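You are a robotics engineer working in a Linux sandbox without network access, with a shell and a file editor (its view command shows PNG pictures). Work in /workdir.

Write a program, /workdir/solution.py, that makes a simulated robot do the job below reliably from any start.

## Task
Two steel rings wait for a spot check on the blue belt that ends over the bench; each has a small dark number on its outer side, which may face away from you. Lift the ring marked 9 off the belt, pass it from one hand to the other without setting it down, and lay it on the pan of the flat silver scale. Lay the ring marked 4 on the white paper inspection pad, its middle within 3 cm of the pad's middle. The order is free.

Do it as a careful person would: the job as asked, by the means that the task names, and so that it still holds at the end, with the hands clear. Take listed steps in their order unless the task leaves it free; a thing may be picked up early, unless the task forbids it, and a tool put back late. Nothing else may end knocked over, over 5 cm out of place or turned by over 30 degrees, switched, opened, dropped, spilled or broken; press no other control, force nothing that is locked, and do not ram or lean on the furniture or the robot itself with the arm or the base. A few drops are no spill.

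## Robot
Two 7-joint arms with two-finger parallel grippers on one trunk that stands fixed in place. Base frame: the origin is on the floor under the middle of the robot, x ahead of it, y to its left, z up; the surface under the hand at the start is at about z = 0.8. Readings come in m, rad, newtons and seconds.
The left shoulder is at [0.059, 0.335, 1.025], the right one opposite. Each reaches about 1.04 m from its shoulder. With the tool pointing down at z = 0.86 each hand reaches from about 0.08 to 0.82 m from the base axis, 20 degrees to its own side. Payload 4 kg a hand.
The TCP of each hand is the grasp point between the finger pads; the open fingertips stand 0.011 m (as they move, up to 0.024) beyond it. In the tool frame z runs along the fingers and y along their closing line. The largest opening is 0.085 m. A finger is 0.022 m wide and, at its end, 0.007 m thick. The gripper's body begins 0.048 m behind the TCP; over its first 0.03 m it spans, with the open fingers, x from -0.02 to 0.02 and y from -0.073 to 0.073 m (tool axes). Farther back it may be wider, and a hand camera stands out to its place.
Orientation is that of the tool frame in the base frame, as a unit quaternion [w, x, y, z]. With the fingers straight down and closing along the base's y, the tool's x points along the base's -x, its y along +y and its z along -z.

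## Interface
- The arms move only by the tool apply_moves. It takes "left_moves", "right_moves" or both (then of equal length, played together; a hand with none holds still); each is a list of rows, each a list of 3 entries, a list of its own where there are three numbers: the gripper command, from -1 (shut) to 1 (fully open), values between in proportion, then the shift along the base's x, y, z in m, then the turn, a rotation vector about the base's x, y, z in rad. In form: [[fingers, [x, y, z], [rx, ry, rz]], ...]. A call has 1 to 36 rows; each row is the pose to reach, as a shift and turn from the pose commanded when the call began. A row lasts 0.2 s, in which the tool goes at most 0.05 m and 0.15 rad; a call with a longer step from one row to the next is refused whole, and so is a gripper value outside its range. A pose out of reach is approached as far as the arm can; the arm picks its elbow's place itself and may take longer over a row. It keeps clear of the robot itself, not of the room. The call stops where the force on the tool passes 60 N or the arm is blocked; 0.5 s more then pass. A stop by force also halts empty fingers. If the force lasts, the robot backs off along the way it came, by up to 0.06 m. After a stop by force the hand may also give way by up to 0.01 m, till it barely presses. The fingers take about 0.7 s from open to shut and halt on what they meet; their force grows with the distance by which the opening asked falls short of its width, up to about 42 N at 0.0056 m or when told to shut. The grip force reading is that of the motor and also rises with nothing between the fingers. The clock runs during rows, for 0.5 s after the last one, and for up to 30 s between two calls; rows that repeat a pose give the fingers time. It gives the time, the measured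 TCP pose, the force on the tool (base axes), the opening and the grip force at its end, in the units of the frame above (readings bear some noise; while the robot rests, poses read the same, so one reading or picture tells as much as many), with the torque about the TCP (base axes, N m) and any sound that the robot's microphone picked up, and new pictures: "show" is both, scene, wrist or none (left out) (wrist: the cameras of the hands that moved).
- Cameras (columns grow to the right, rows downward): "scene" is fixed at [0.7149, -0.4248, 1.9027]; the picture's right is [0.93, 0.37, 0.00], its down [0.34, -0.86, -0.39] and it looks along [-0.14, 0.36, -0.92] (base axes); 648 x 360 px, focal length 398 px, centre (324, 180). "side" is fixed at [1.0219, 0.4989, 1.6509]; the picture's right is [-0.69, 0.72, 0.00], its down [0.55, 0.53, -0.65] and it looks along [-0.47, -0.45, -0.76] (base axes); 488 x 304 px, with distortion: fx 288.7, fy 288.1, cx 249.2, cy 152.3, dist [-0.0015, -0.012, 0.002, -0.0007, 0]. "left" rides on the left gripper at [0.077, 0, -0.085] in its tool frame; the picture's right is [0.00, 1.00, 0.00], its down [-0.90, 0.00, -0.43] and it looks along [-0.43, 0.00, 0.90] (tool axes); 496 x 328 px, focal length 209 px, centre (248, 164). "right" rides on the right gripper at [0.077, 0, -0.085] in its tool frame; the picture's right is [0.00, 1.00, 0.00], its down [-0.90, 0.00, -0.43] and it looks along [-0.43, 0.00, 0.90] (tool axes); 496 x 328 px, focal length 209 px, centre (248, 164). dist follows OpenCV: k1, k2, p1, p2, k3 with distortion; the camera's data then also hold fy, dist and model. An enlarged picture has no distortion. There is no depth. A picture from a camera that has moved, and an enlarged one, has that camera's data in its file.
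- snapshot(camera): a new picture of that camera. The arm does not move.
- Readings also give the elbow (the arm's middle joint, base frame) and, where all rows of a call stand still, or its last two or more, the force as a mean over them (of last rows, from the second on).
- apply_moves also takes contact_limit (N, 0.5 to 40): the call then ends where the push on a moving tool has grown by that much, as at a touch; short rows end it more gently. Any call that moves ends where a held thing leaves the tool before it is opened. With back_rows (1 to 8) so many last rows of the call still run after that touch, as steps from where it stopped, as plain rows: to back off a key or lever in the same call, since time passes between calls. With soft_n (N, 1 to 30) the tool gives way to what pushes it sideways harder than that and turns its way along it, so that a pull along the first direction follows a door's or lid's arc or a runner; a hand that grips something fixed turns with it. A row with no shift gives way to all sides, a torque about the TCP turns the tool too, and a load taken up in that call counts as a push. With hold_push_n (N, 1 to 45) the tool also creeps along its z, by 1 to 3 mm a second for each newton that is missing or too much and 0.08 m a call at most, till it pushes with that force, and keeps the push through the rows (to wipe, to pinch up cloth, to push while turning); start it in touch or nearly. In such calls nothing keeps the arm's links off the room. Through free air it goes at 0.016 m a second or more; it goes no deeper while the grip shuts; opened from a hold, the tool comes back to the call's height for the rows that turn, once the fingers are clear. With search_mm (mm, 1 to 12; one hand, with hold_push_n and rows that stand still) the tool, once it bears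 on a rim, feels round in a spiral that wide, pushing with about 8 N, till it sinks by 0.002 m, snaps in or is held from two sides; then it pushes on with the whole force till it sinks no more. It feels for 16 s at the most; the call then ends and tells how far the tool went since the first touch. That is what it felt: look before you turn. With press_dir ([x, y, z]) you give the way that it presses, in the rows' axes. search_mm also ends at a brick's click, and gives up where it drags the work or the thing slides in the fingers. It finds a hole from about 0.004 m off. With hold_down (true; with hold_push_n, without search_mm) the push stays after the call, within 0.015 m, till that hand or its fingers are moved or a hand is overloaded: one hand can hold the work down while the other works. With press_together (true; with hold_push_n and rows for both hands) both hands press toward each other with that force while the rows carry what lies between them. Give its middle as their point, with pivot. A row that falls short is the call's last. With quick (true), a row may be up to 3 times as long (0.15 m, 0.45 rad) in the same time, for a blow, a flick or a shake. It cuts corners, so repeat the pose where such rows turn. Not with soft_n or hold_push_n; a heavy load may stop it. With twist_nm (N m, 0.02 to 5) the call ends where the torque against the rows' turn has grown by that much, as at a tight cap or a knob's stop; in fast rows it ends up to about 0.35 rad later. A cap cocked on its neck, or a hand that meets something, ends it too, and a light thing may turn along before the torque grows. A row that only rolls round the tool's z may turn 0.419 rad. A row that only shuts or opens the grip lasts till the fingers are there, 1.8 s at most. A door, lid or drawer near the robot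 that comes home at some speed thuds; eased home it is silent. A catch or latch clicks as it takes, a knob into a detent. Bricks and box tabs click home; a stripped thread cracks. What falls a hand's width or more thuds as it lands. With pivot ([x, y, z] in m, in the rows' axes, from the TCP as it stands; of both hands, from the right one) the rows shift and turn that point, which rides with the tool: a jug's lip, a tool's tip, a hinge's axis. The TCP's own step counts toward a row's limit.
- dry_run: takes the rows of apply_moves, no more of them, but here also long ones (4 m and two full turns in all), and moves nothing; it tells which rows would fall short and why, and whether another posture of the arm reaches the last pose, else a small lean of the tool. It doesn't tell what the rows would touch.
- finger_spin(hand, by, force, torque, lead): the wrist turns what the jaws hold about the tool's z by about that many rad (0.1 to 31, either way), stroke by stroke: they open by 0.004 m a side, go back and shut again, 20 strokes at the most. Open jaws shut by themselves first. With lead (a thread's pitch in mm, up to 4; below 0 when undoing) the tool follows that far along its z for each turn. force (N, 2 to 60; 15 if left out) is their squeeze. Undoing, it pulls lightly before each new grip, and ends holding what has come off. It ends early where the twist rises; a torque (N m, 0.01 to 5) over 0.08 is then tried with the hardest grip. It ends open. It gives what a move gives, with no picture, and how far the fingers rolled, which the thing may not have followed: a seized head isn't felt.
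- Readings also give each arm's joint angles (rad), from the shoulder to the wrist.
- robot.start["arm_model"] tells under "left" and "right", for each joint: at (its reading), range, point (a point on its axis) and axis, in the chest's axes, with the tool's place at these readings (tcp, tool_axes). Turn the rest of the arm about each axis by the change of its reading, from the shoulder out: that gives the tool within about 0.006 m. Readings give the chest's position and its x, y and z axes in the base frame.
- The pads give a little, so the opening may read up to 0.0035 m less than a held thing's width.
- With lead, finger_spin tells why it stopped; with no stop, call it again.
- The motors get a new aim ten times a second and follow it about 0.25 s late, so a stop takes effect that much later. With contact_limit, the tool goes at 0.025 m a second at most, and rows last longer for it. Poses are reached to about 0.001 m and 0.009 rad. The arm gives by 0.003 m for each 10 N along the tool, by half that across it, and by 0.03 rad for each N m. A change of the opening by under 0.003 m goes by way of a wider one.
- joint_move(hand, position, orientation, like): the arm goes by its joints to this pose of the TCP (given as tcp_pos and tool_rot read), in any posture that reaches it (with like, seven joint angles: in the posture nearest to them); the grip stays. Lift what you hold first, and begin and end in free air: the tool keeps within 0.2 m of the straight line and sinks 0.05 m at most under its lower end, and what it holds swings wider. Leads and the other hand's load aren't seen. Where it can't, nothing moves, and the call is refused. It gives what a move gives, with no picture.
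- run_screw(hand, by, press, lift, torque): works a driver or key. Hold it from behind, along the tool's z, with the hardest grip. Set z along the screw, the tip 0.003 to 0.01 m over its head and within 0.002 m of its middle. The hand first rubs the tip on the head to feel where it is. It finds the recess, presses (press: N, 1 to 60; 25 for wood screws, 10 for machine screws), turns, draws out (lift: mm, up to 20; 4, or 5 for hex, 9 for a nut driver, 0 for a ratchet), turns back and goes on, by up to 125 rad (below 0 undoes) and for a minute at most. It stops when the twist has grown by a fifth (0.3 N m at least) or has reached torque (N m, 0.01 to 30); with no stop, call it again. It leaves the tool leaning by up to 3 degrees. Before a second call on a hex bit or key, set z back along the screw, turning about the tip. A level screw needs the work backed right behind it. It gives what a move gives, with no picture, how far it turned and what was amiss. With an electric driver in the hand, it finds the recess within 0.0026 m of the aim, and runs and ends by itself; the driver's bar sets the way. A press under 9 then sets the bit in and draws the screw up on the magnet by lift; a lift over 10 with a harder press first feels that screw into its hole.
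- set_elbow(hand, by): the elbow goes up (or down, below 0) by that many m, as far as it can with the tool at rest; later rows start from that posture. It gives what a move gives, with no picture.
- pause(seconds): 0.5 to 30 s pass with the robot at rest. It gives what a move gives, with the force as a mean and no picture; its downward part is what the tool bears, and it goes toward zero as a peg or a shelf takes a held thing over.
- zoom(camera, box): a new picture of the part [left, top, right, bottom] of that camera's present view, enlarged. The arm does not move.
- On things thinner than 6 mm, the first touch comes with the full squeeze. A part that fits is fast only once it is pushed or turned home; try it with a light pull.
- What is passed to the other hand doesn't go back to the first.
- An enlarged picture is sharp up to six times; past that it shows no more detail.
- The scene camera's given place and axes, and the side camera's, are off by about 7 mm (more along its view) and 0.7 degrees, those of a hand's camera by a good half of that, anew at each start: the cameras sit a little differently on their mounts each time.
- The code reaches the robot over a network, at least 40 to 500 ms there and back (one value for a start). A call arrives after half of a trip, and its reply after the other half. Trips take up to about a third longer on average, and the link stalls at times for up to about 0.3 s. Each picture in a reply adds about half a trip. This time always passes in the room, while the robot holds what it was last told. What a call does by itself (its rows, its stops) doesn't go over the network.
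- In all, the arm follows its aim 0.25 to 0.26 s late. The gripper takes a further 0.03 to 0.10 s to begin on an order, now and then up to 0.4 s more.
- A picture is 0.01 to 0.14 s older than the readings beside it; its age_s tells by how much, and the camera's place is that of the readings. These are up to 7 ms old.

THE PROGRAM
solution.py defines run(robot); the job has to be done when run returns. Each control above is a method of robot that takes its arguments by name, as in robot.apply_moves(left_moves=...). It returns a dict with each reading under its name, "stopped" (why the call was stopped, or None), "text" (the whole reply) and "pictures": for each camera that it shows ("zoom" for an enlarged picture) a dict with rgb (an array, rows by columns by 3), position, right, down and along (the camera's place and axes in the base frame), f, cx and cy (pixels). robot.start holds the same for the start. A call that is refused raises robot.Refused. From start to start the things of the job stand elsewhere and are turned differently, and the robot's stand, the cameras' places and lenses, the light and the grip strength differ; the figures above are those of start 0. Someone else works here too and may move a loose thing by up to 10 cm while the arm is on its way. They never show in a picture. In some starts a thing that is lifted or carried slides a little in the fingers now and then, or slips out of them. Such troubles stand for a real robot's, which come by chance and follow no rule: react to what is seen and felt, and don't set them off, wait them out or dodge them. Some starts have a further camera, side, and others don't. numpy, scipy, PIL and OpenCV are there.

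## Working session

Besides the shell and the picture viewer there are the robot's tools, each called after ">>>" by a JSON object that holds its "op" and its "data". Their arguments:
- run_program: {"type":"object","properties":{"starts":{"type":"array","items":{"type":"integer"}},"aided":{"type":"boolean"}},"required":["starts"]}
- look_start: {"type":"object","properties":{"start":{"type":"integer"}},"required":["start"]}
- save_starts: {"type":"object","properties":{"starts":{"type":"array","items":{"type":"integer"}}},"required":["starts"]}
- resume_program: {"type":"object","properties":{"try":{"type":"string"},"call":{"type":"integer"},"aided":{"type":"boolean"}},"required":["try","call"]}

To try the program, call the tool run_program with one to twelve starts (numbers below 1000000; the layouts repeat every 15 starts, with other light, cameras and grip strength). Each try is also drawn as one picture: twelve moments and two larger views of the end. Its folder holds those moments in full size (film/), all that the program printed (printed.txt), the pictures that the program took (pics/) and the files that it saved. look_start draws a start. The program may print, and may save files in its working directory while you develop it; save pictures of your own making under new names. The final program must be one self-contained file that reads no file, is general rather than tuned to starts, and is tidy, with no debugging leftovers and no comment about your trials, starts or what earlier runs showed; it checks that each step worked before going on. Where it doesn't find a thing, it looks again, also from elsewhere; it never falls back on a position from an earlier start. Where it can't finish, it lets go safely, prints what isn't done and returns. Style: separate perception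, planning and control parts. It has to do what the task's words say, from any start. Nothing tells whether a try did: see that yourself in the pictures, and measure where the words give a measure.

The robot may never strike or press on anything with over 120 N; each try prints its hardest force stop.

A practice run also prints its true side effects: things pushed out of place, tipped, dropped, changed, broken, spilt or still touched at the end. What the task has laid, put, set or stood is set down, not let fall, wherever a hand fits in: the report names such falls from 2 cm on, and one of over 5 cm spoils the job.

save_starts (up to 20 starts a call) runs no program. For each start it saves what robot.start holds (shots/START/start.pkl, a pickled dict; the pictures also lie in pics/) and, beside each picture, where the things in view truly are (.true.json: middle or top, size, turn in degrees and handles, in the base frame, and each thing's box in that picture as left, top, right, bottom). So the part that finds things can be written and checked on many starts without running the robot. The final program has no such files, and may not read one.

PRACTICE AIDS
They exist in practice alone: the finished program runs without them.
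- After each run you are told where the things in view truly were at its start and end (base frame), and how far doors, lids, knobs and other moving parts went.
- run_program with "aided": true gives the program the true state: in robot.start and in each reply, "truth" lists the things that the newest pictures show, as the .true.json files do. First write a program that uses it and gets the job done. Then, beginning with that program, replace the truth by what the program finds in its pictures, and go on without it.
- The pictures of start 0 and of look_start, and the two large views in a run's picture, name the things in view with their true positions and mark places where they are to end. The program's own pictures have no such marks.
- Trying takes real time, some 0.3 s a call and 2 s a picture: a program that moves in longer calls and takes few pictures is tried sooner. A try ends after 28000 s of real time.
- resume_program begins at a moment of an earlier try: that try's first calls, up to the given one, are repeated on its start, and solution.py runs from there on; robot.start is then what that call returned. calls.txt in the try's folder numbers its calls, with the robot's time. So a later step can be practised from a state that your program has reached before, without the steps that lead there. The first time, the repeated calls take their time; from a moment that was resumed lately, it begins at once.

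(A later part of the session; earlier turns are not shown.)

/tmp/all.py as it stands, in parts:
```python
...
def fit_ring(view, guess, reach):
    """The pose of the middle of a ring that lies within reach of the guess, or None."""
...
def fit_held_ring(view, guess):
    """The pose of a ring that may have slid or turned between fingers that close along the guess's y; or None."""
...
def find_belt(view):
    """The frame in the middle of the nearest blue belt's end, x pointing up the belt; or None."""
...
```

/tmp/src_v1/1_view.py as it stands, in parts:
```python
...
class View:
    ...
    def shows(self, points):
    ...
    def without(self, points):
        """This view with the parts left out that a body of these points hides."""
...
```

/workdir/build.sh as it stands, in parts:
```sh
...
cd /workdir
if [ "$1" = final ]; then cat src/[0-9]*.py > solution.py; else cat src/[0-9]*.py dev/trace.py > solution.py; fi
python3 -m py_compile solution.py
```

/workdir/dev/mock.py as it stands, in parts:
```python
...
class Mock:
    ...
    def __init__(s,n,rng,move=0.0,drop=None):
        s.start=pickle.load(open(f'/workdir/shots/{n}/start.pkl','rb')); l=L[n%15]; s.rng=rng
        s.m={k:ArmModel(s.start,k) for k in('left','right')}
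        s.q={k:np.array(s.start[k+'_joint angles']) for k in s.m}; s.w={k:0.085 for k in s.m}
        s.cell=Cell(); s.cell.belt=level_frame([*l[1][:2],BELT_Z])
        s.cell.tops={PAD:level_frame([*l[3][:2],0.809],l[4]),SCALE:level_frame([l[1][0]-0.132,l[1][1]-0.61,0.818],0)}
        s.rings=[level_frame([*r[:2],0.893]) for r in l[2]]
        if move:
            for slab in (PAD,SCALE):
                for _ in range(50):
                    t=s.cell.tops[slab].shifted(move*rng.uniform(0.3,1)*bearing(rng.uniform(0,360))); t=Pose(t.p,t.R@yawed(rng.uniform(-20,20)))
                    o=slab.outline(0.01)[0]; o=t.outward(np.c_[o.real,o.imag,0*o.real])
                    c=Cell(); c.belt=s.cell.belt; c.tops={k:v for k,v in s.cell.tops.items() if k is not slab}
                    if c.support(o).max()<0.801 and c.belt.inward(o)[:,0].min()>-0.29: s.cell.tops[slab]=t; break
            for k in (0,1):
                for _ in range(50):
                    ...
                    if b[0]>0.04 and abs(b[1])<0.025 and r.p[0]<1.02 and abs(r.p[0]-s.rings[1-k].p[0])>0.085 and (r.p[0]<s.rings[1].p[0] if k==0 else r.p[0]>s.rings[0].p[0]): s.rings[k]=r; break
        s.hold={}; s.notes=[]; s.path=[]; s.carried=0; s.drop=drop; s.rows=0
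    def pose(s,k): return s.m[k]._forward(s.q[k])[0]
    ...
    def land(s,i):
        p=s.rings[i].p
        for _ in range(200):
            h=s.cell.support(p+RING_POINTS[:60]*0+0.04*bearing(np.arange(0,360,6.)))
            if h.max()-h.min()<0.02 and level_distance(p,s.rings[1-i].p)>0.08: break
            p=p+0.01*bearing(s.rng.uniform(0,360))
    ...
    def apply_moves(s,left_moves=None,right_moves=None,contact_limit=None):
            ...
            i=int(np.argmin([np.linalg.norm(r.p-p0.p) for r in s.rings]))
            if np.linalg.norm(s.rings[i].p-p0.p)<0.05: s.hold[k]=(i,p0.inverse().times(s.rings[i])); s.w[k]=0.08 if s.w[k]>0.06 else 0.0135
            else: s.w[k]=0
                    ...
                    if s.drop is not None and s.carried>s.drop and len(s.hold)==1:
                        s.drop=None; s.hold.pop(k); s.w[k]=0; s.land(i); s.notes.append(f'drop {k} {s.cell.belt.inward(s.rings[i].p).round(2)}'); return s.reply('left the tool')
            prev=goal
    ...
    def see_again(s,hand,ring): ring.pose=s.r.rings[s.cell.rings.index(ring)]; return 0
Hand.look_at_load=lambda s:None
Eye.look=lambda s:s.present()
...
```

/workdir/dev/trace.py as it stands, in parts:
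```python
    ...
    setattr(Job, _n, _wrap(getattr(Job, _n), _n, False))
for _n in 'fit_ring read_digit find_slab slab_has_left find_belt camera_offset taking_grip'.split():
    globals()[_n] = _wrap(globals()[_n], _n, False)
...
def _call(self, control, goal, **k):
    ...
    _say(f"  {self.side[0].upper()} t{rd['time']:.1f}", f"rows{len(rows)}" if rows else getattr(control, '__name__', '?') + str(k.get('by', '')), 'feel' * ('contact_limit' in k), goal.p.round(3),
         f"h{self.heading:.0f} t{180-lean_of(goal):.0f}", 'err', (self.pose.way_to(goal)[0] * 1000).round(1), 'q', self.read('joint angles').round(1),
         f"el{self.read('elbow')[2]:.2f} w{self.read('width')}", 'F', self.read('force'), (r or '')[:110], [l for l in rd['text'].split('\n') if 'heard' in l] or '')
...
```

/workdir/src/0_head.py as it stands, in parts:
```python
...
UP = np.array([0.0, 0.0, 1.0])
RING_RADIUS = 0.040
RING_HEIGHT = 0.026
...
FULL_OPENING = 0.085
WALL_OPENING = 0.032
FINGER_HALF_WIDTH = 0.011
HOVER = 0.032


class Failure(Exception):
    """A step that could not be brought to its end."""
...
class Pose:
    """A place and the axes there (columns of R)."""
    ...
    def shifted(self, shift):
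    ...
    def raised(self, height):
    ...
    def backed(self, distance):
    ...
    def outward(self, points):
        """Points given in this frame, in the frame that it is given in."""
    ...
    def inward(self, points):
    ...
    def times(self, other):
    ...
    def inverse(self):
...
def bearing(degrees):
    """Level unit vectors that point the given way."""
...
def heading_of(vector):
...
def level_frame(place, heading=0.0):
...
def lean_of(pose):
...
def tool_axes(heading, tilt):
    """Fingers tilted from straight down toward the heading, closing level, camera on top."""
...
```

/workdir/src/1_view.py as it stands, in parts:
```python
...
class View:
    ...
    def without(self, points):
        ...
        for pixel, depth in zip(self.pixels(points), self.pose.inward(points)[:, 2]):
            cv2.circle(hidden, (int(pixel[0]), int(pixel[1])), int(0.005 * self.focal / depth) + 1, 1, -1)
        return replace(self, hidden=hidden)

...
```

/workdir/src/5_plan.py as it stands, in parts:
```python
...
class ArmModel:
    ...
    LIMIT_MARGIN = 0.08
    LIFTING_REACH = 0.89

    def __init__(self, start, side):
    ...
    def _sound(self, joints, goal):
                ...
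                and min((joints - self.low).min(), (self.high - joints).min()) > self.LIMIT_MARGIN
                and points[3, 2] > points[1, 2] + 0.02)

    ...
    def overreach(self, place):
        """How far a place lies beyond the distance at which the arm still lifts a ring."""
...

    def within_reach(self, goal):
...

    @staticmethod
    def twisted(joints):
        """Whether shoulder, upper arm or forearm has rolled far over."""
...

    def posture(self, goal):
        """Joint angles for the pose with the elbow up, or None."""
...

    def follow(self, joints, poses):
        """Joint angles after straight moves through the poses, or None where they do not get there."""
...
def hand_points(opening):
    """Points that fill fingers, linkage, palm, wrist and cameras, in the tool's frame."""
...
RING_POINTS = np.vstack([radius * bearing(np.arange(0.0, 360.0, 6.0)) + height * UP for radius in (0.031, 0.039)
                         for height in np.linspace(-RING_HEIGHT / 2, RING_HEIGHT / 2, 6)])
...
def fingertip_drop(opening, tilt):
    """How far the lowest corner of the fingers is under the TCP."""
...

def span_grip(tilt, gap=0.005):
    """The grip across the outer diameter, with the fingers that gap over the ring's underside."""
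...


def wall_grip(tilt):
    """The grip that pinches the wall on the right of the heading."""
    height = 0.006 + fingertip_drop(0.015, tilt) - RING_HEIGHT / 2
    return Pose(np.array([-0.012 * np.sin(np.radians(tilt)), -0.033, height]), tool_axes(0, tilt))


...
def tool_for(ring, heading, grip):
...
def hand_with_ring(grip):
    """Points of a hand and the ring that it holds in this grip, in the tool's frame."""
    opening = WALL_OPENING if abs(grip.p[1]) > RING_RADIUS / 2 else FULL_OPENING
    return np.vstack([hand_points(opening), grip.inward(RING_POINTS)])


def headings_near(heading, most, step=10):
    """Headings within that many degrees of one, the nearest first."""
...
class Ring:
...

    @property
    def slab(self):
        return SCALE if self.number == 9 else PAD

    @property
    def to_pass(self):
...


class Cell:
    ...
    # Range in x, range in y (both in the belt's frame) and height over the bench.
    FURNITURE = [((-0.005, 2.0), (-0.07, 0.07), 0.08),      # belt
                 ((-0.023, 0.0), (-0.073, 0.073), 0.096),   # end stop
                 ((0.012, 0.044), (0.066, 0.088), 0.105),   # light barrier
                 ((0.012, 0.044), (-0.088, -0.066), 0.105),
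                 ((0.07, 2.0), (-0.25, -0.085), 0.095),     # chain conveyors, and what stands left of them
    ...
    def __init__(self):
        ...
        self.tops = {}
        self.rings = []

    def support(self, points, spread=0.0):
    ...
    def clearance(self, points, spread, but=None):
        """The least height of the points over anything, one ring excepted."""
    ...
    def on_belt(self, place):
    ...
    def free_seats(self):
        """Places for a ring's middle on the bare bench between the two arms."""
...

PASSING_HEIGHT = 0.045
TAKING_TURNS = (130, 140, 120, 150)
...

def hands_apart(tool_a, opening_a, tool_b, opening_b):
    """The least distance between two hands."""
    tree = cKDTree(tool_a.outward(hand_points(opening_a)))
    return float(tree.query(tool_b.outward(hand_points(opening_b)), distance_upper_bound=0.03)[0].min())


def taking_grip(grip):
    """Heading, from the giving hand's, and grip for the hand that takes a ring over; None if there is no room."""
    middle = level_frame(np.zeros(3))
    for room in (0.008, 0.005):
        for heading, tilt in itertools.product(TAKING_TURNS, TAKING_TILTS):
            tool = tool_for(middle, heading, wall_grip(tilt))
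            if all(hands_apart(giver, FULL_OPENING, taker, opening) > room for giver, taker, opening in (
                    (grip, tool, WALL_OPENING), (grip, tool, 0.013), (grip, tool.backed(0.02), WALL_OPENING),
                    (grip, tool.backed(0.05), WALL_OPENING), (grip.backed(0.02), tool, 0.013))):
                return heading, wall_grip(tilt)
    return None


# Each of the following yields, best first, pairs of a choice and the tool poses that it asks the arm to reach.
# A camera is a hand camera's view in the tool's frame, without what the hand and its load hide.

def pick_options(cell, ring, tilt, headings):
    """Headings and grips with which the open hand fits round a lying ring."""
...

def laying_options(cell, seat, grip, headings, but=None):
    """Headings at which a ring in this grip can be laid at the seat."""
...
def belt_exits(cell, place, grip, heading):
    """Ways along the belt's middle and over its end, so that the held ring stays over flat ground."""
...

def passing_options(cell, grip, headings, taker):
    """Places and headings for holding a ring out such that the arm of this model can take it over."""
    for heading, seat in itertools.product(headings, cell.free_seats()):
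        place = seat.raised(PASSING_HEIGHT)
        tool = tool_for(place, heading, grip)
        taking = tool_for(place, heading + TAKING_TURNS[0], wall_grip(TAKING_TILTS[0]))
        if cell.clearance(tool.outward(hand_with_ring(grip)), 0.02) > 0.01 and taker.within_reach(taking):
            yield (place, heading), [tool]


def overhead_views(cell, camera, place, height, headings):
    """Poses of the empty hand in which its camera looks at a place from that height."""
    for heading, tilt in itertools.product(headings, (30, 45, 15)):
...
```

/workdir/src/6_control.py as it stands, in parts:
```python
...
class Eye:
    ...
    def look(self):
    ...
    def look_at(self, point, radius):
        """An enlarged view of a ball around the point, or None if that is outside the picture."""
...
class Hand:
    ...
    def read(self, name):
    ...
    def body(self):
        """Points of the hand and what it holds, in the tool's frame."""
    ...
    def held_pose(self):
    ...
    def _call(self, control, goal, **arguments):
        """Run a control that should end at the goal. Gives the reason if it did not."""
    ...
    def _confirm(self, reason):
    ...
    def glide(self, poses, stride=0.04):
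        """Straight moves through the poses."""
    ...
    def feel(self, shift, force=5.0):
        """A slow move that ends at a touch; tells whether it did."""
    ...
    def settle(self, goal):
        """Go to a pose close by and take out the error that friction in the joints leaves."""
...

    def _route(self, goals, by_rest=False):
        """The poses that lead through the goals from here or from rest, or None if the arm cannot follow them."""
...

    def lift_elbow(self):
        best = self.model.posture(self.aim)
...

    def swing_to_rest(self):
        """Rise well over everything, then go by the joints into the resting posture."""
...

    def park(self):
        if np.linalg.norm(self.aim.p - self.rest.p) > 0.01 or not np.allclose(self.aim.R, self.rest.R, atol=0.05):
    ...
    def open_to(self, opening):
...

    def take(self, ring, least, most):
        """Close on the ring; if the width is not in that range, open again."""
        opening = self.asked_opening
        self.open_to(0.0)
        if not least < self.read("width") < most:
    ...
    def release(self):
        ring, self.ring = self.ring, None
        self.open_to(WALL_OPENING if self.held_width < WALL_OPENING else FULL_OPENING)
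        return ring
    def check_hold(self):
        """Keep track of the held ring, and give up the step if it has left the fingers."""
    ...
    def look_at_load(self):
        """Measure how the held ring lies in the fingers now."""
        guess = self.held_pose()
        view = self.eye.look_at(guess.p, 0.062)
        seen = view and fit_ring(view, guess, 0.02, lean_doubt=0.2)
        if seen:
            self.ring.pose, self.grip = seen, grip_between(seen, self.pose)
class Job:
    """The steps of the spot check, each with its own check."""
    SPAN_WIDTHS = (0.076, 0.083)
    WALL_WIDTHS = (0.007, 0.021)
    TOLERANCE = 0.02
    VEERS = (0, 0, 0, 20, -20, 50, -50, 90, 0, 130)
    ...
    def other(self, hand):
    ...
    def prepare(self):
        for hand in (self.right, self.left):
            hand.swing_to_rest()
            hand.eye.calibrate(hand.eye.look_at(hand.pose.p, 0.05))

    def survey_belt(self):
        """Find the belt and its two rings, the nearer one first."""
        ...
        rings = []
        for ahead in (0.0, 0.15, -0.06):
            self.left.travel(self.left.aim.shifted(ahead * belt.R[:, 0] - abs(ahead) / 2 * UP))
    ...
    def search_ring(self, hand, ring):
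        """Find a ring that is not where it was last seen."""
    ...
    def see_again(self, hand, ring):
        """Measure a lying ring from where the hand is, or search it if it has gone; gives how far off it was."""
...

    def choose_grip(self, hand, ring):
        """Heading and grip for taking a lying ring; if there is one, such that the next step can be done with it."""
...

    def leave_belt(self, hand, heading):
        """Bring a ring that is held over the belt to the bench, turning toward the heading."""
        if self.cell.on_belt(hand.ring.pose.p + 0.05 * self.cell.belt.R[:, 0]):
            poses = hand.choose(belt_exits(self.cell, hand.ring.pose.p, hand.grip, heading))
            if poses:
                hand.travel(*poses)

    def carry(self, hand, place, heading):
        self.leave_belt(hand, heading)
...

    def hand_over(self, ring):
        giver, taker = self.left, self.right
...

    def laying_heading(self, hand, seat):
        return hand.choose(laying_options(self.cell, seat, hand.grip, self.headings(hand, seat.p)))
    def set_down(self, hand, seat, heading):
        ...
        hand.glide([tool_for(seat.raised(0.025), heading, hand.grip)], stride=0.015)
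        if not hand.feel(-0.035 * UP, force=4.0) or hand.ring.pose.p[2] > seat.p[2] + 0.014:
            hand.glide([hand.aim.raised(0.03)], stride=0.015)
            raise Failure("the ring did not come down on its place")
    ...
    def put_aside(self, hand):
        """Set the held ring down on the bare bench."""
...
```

View /tmp/m.png

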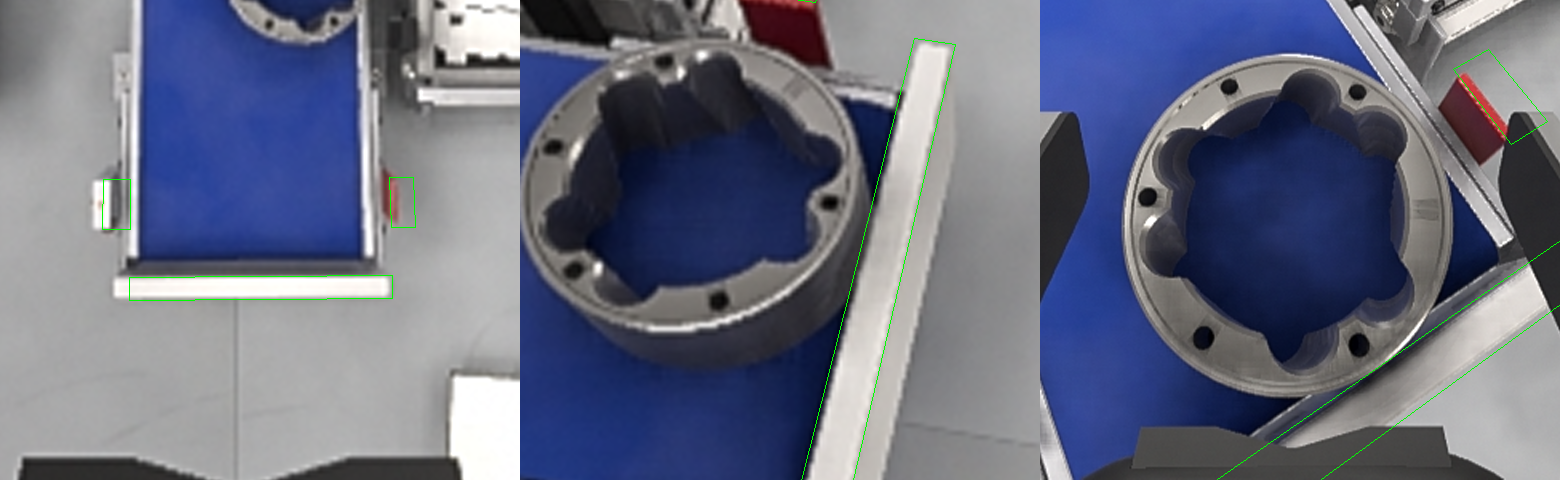

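```bash
cd /workdir; python3 - <<'E'
def sub(s,a,b,n=1):
    assert s.count(a)>=1,a
    return s.replace(a,b)
p=open('src/5_plan.py').read()
p=sub(p,'''((-0.023, 0.0), (-0.073, 0.073), 0.096),   # end stop
                 ((0.012, 0.044), (0.066, 0.088), 0.105),   # light barrier
                 ((0.012, 0.044), (-0.088, -0.066), 0.105),''','''((-0.022, -0.006), (-0.072, 0.072), 0.096),  # end stop
                 ((0.014, 0.044), (0.066, 0.085), 0.105),   # light barrier
                 ((0.014, 0.044), (-0.078, -0.068), 0.105),''')
p=sub(p,'''((-0.005, 2.0), (-0.07, 0.07), 0.08),  ''','''((-0.01, 2.0), (-0.07, 0.07), 0.08),   ''')
p=sub(p,'''    LIFTING_REACH = 0.89
''','''    MOST_ROLL = 2.0
    LIFTING_REACH = 0.89
''')
p=sub(p,'''                and points[3, 2] > points[1, 2] + 0.02)''','''                and np.abs(joints[[0, 2, 4]]).max() < self.MOST_ROLL and points[3, 2] > points[1, 2] + 0.02)''')
a=p.index('    @staticmethod\n    def twisted'); b=p.index('    def posture(')
p=p[:a]+p[b:]
p=sub(p,'''def wall_grip(tilt):
    """The grip that pinches the wall on the right of the heading."""
    height = 0.006 + fingertip_drop(0.015, tilt) - RING_HEIGHT / 2
    return Pose(np.array([-0.012 * np.sin(np.radians(tilt)), -0.033, height]), tool_axes(0, tilt))
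''','''def wall_grip(tilt, side):
    """The grip that pinches the wall on the left (side 1) or the right (side -1) of the heading."""
    height = 0.005 + fingertip_drop(PINCH_WIDTH, tilt) - RING_HEIGHT / 2
    return Pose(np.array([-0.012 * np.sin(np.radians(tilt)), 0.033 * side, height]), tool_axes(0, tilt))


def opening_for(grip):
    """How far the fingers are open before and after this grip."""
    return WALL_OPENING if abs(grip.p[1]) > RING_RADIUS / 2 else FULL_OPENING


def centred(grip):
    return Pose(grip.p * [1, 0, 1], grip.R)


def grips_for(ring):
    """Grips for a lying ring, best first. A flat hand leaves room for the other one to take over."""
    spans = (53, 57) if ring.to_pass else (25, 35, 15, 45, 53, 57)
    return ([span_grip(tilt) for tilt in spans] + [wall_grip(tilt, side) for tilt in (28, 15) for side in (-1, 1)]
            + [span_grip(tilt, 0.011) for tilt in (*spans, 25, 5)])
''')
p=sub(p,'''    opening = WALL_OPENING if abs(grip.p[1]) > RING_RADIUS / 2 else FULL_OPENING
    return np.vstack([hand_points(opening), grip.inward(RING_POINTS)])''','''    return np.vstack([hand_points(opening_for(grip)), grip.inward(RING_POINTS)])''')
p=sub(p,'def span_grip(tilt, gap=0.005):','def span_grip(tilt, gap=0.004):')
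a=p.index('PASSING_HEIGHT = 0.045'); b=p.index('# Each of the following yields')
p=p[:a]+'''def hands_apart(tool_a, opening_a, tool_b, opening_b):
    """The least distance between two hands."""
    tree = cKDTree(tool_a.outward(hand_points(opening_a)))
    return float(tree.query(tool_b.outward(hand_points(opening_b)), distance_upper_bound=0.03)[0].min())


def taking_grip(grip):
    """Heading, from the giving hand's, and grip for the hand that takes a ring over; None if there is no room."""
    side = 1 if grip.p[1] > RING_RADIUS / 2 else -1
    for room, heading, tilt in itertools.product((0.008, 0.005), (130, 140, 120, 150, 160, 180), (28, 35, 42)):
        tool = tool_for(level_frame(np.zeros(3)), heading, wall_grip(tilt, side))
        if all(hands_apart(giver, opening_for(grip), taker, opening) > room for giver, taker, opening in (
                (grip, tool, WALL_OPENING), (grip, tool, PINCH_WIDTH), (grip, tool.backed(0.02), WALL_OPENING),
                (grip, tool.backed(0.05), WALL_OPENING), (grip.backed(0.02), tool, PINCH_WIDTH))):
            return heading, wall_grip(tilt, side)
    return None


'''+p[b:]
a=p.index('def pick_options('); b=p.index('def laying_options(')
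p=p[:a]+'''def pick_options(cell, ring, grip, headings, room):
    """Headings at which the open hand fits round a lying ring in this grip, with that much room at its sides."""
    over = ring.pose.backed(-HOVER)
    for heading in headings:
        tool = tool_for(ring.pose, heading, grip)
        if cell.clearance(tool.outward(hand_points(opening_for(grip))), room, but=ring) > 0.001:
            yield heading, [tool_for(over, heading, centred(grip)), tool_for(over, heading, grip), tool]


'''+p[b:]
a=p.index('def passing_options('); b=p.index('def overhead_views(')
p=p[:a]+'''def passing_options(cell, grip, headings, taker):
    """Places and headings for holding a ring out such that the arm of this model can take it over."""
    taking = taking_grip(grip)
    for heading, seat in itertools.product(headings, cell.free_seats() if taking else []):
        place = seat.raised(PASSING_HEIGHT)
        tool = tool_for(place, heading, grip)
        if (cell.clearance(tool.outward(hand_with_ring(grip)), 0.02) > 0.01
                and taker.within_reach(tool_for(place, heading + taking[0], taking[1]))):
            yield (place, heading), [tool]


'''+p[b:]
open('src/5_plan.py','w').write(p)

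h=open('src/0_head.py').read()
h=sub(h,'HOVER = 0.032\n','HOVER = 0.032\nPASSING_HEIGHT = 0.045\n')
h=sub(h,'WALL_OPENING = 0.032\n','WALL_OPENING = 0.032\nPINCH_WIDTH = 0.014\n')
open('src/0_head.py','w').write(h)
v=open('src/1_view.py').read()
v=sub(v,'int(0.005 * self.focal / depth) + 1','int(0.0036 * self.focal / depth) + 1')
open('src/1_view.py','w').write(v)

c=open('src/6_control.py').read()
a=c.index('    def _route(self'); b=c.index('    def lift_elbow(')
c=c[:a]+'''    def _route(self, goals, entry=None):
        """The poses that lead through the goals from here or from an entry, or None if the arm cannot follow."""
        start, joints = entry or (self.aim, self.read("joint angles"))
        route = self.cell.route(start, goals, self.body())
        return route if self.model.follow(joints, route) is not None else None

    def _high_over(self, pose):
        """Poses within reach at swinging height, over a pose or a little behind it."""
        high, heading = pose.raised(max(0.0, self.SWING_Z - pose.p[2])), heading_of(pose.R[:, 1]) + 90
        return filter(self.model.within_reach, (high.shifted(-pull * bearing(heading))
                                                for pull in (0, 0.1, 0.2, 0.3, -0.1)))

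    def _entry(self, goals):
        """A high pose and posture from which straight moves lead through the goals, or None."""
        for pose in (self.rest, *itertools.islice(self._high_over(goals[0]), 1)):
            joints = self.rest_joints if pose is self.rest else self.model.posture(pose)
            if joints is not None and self._route(goals, (pose, joints)):
                return pose, joints
        return None

    def can_go(self, goals):
        return self._route(goals) is not None

    def choose(self, options, now=True):
        """From pairs of a choice and its poses, the first choice that the arm can do; direct ways come first."""
        options = [(choice, goals) for choice, goals in options if self.model.within_reach(goals[-1])]
        for way, (choice, goals) in itertools.product([self._route] * now + [self._entry], options):
            if way(goals):
                return choice
        return None

    def travel(self, *goals):
        """Through free air and over whatever is in the way."""
        if not self.can_go(goals):
            self.lift_elbow()
        entry = None if self.can_go(goals) else self._entry(goals)
        if entry:
            self.swing_to(*entry)
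        route = self._route(goals)
        if route is None:
            raise Failure(f"the {self.side} arm has no way to {goals[-1].p.round(2)}")
        self.glide(route)
        self.lift_elbow()

'''+c[b:]
a=c.index('    def swing_to_rest('); b=c.index('    def park(')
c=c[:a]+'''    def swing_to(self, pose, joints):
        """Rise well over everything, then go by the joints into a posture at a high pose."""
        if self.aim.p[2] < self.SWING_Z:
            routes = (self._route([high]) for high in self._high_over(self.aim))
            self.glide(next(filter(None, routes), [self.aim.raised(self.SWING_Z - self.aim.p[2])]))
        orientation = np.roll(Rotation.from_matrix(pose.R).as_quat(), 1)
        self._confirm(self._call(self.robot.joint_move, pose, hand=self.side, position=pose.p.tolist(),
                                 orientation=orientation.tolist(), like=joints.tolist()))

'''+c[b:]
c=sub(c,'''    @property
    def heading(self):
        return heading_of(self.aim.R[:, 1]) + 90

''','')
c=sub(c,'''            hand.swing_to_rest()
            hand.eye.calibrate''','''            hand.swing_to(hand.rest, hand.rest_joints)
            hand.eye.calibrate''')
c=sub(c,'''    def take(self, ring, least, most):
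        """Close on the ring; if the width is not in that range, open again."""
        opening = self.asked_opening
''','''    def take(self, ring):
        """Close on the ring; if the width is not that of the ring or of its wall, open again."""
        opening = self.asked_opening
        least, most = (0.076, 0.083) if opening == FULL_OPENING else (0.007, 0.021)
''')
c=sub(c,'''        self.open_to(WALL_OPENING if self.held_width < WALL_OPENING else FULL_OPENING)''','''        self.open_to(opening_for(self.grip))''')
c=sub(c,'''        guess = self.held_pose()
        view = self.eye.look_at(guess.p, 0.062)
        seen = view and fit_ring(view, guess, 0.02, lean_doubt=0.2)
''','''        guess = self.pose.times(self.grip.inverse())
        view = self.eye.look_at(guess.p, 0.062)
        seen = view and fit_held_ring(view, guess)
''')
c=sub(c,'''    SPAN_WIDTHS = (0.076, 0.083)
    WALL_WIDTHS = (0.007, 0.021)
''','')
a=c.index('    def survey_belt('); b=c.index("        rings = []\n        for ahead")
c=c[:a]+'''    def locate_belt(self):
        """Look at the belt from above until its end is in plain view."""
        hand, belt = self.left, next(filter(None, (find_belt(eye.first) for eye in self.fixed_eyes)), None)
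        for back, side in ((0.0, 0.0), (0.02, 0.2), (0.04, -0.2), (0.06, 0.0)):
            spot = belt.outward([0.09 - back, 0, 0]) if belt else hand.rest.p + [-back, side, 0]
            hand.travel(Pose(np.r_[spot[:2], hand.rest.p[2]], hand.rest.R))
            view = hand.eye.look()
            seen = find_belt(view)
            if seen and view.without(hand.pose.outward(hand.body())).shows(seen.outward([-0.005, 0, 0])):
                return seen
            belt = seen or belt
        if belt is None:
            raise Failure("the belt was not found")
        return belt

    def survey_belt(self):
        """Find the belt and its two rings, the nearer one first."""
        belt = self.cell.belt = self.locate_belt()
'''+c[b:]
c=sub(c,'for ahead in (0.0, 0.15, -0.06):','for ahead in (0.02, 0.15, -0.06, -0.14):')
a=c.index('    def choose_grip('); b=c.index('    def leave_belt(')
c=c[:a]+'''    def serves_next_step(self, hand, ring, grip):
        if ring.to_pass:
            return taking_grip(grip) is not None
        seat = self.cell.seat(ring.slab)
        layings = laying_options(self.cell, seat, grip, self.headings(hand, seat.p), but=ring)
        return hand.choose(layings, now=False) is not None

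    def choose_grip(self, hand, ring):
        """Heading and grip for taking a lying ring; if there is one, such that the next step can be done with it."""
        choices = []
        for room, grip in itertools.product((0.006, 0.002), grips_for(ring)):
            heading = hand.choose(pick_options(self.cell, ring, grip, self.headings(hand, ring.pose.p), room))
            if heading is not None:
                if self.serves_next_step(hand, ring, grip):
                    return heading, grip
                choices.append((heading, grip))
        if not choices:
            raise Failure("there is no room to take it")
        return choices[0]

    def pick(self, hand, ring):
        self.other(hand).park()
        hand.open_to(FULL_OPENING)
        if ring.lost:
            self.search_ring(hand, ring)
        for _ in range(6):
            heading, grip = self.choose_grip(hand, ring)
            hand.travel(tool_for(ring.pose.backed(-HOVER), heading, centred(grip)))
            if self.see_again(hand, ring) < 0.005:
                break
        else:
            raise Failure("it did not stay in view")
        if opening_for(grip) != FULL_OPENING:
            hand.open_to(opening_for(grip))
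        hand.settle(tool_for(ring.pose.backed(-HOVER), heading, grip))
        if hand.feel(-HOVER * ring.pose.R[:, 2]):
            raise Failure("the fingers met something on their way round it")
        hand.take(ring)
        drawn = hand.aim.raised(0.004).shifted(-hand.model.overreach(hand.aim.p) * bearing(heading))
        hand.glide([drawn, drawn.raised(0.026).backed(0.008)], stride=0.01)

'''+c[b:]
a=c.index('    def hand_over('); b=c.index('    def laying_heading(')
c=c[:a]+'''    def hold_out(self, giver, taker):
        """Hold the ring level between the arms; gives heading and grip for the taking hand, or None."""
        self.leave_belt(giver, giver.bench_heading)
        headings = headings_near(giver.bench_heading + self.veer / 5, 20)
        choice = giver.choose(passing_options(self.cell, giver.grip, headings, taker.model))
        if choice is None:
            return None
        self.carry(giver, *choice)
        giver.look_at_load()
        if lean_of(giver.ring.pose) > 4:
            self.carry(giver, *choice)
        taking = taking_grip(giver.grip)
        return taking and (choice[1] + taking[0], taking[1])

    def hand_over(self, ring):
        giver, taker = self.left, self.right
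        taking = self.hold_out(giver, taker)
        if taking is None:
            self.put_aside(giver)
            raise Failure("the other hand had no room to take it over")
        taker.open_to(WALL_OPENING)
        taker.travel(tool_for(ring.pose, *taking).backed(0.1))
        for distance in (0.06, HOVER):
            giver.look_at_load()
            taker.glide([tool_for(ring.pose, *taking).backed(distance)], stride=0.02)
        giver.look_at_load()
        taker.settle(tool_for(ring.pose, *taking).backed(HOVER))
        if taker.feel(HOVER * taker.aim.R[:, 2]):
            raise Failure("the taking hand met something")
        giver.check_hold()
        taker.take(ring)
        giver.release()
        taker.check_hold()
        ring.passed = True
        giver.glide([giver.aim.backed(0.055)], stride=0.012)
        giver.glide([giver.aim.backed(0.06).raised(0.04)])
        taker.look_at_load()

'''+c[b:]
c=sub(c,'''        """Measure how the held ring lies in the fingers now."""
''','''        """Measure how the held ring lies in the fingers now."""
        self.check_hold()
''')
c=sub(c,'''        if not hand.feel(-0.035 * UP, force=4.0) or hand.ring.pose.p[2] > seat.p[2] + 0.014:
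''','''        touched, early = hand.feel(-0.035 * UP, force=4.0), hand.ring.pose.p[2] > seat.p[2] + 0.012
        cramped = self.cell.clearance(hand.pose.outward(hand_points(opening_for(hand.grip))), 0.015) < 0.005
        if not touched or (early and cramped):
''')
c=sub(c,'''        if self.cell.on_belt(hand.ring.pose.p + 0.05 * self.cell.belt.R[:, 0]):
            poses = hand.choose(belt_exits(self.cell, hand.ring.pose.p, hand.grip, heading))
            if poses:
                hand.travel(*poses)
''','''        if self.cell.on_belt(hand.ring.pose.p + 0.05 * self.cell.belt.R[:, 0]):
            poses = hand.choose(belt_exits(self.cell, hand.ring.pose.p, hand.grip, heading))
            if poses:
                hand.travel(*poses)
                hand.look_at_load()
''')
open('src/6_control.py','w').write(c)
t=open('dev/trace.py').read()
t=t.replace("h{self.heading:.0f}","h{heading_of(self.aim.R[:,1])+90:.0f}").replace("'fit_ring read_digit","'fit_ring fit_held_ring read_digit")
open('dev/trace.py','w').write(t)
m=open('dev/mock.py').read()
m=m.replace("Hand.look_at_load=lambda s:None","Hand.look_at_load=lambda s:s.check_hold()")
m=m.replace("""        p=s.rings[i].p
""","""        p=s.rings[i].p
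        if s.cell.belt.inward(p)[0]>-0.01 and abs(s.cell.belt.inward(p)[1])<0.06 and not s.gentle: p=s.cell.belt.outward([max(0.033,s.cell.belt.inward(p)[0]),s.rng.uniform(-0.022,0.022),0])
        elif not s.gentle: p=p+s.rng.uniform(0,0.05)*bearing(s.rng.uniform(0,360))
""").replace("if h.max()-h.min()<0.02 and","if h.max()-h.min()<0.012 and").replace("s.rows=0","s.rows=0; s.gentle=True",1).replace("s.drop=None; s.hold.pop(k); s.w[k]=0; s.land(i);","s.drop=None; s.hold.pop(k); s.w[k]=0; s.gentle=False; s.land(i); s.gentle=True;")
m=m.replace("s.w[k]=0.08 if s.w[k]>0.06 else 0.0135","s.w[k]=0.08 if s.w[k]>0.06 else 0.0135; s.notes+=['wall pick']*(s.w[k]<0.05 and len(s.hold)==1)")
open('dev/mock.py','w').write(m)
E
./build.sh; awk 'length>120' src/*.py; cd dev; export OMP_NUM_THREADS=1 OPENBLAS_NUM_THREADS=1; (python3 mock.py m 0 70 > /tmp/a.txt 2>&1 &  (python3 mock.py n 0 15; python3 mock.py d 0 50) > /tmp/b.txt 2>&1; wait); grep -v '\[\] $' /tmp/a.txt | cut -c1-330; echo;  grep -v -E "\['drop [a-z]+ \[[^]]*\]'(, 'swing left')?\] Ring .: the ring slipped out of the [a-z]+ hand. $" /tmp/b.txt | grep -v '\[\] $' | cut -c1-400
```

```text
1 16 OK  carried 2.43 rows 365 edge 0.13 zmax 1.01 apart 0.08 4s ['scale seen 0.55'] 
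0 45 OK  carried 1.99 rows 356 edge 0.11 zmax 0.94 apart 0.09 4s ['scale seen 0.53'] 
3 48 OK  carried 1.85 rows 339 edge 0.10 zmax 0.94 apart 0.10 3s ['scale seen 0.55'] 
9 69 OK  carried 2.68 rows 395 edge 0.12 zmax 0.94 apart 0.09 4s ['scale seen 0.53'] 

0 0 OK  carried 2.82 rows 479 edge 0.09 zmax 1.23 apart 0.11 8s ['drop left [-0.07 -0.02 -0.07]', 'swing left', 'unsound left [0.5  0.22 0.84]', 'unsound left [0.5  0.22 0.84]', 'unsound left [0.5  0.22 0.84]', 'SWING WITH RING'] Ring 9: the ring slipped out of the left hand. Ring 9: the fingers met something on their way round it. 
2 2 OK  carried 2.44 rows 404 edge 0.13 zmax 1.23 apart 0.11 4s ['drop left [0.12 0.01 0.01]', 'SWING WITH RING'] Ring 9: the ring slipped out of the left hand. 
14 14 OK  carried 2.83 rows 467 edge 0.13 zmax 1.23 apart 0.09 6s ['drop left [-0.08 -0.06 -0.07]', 'swing left', 'unsound left [0.44 0.18 0.84]', 'unsound left [0.44 0.18 0.84]', 'unsound left [0.44 0.18 0.84]', 'SWING WITH RING'] Ring 9: the ring slipped out of the left hand. Ring 9: the fingers met something on their way round it. 
5 20 FAIL carried 1.30 rows 495 edge 0.13 zmax 0.93 apart 0.12 7s ['drop left [-0.08 -0.   -0.07]', 'swing left', 'unsound left [0.44 0.29 0.83]', 'unsound left [0.44 0.29 0.83]', 'unsound left [0.44 0.29 0.83]', 'unsound left [0.44 0.29 0.83]'] Ring 9: the ring slipped out of the left hand. Ring 9: the fingers met something on their way round it. Ring 9: the fingers met something on their way rou
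8 23 OK  carried 2.38 rows 399 edge 0.14 zmax 1.23 apart 0.10 4s ['drop left [ 0.12 -0.02  0.01]', 'SWING WITH RING'] Ring 9: the ring slipped out of the left hand. 
1 46 OK  carried 2.09 rows 422 edge 0.15 zmax 0.94 apart 0.11 5s ['drop left [ 0.03 -0.02  0.01]', 'wall pick'] Ring 4: the ring slipped out of the left hand. 
```

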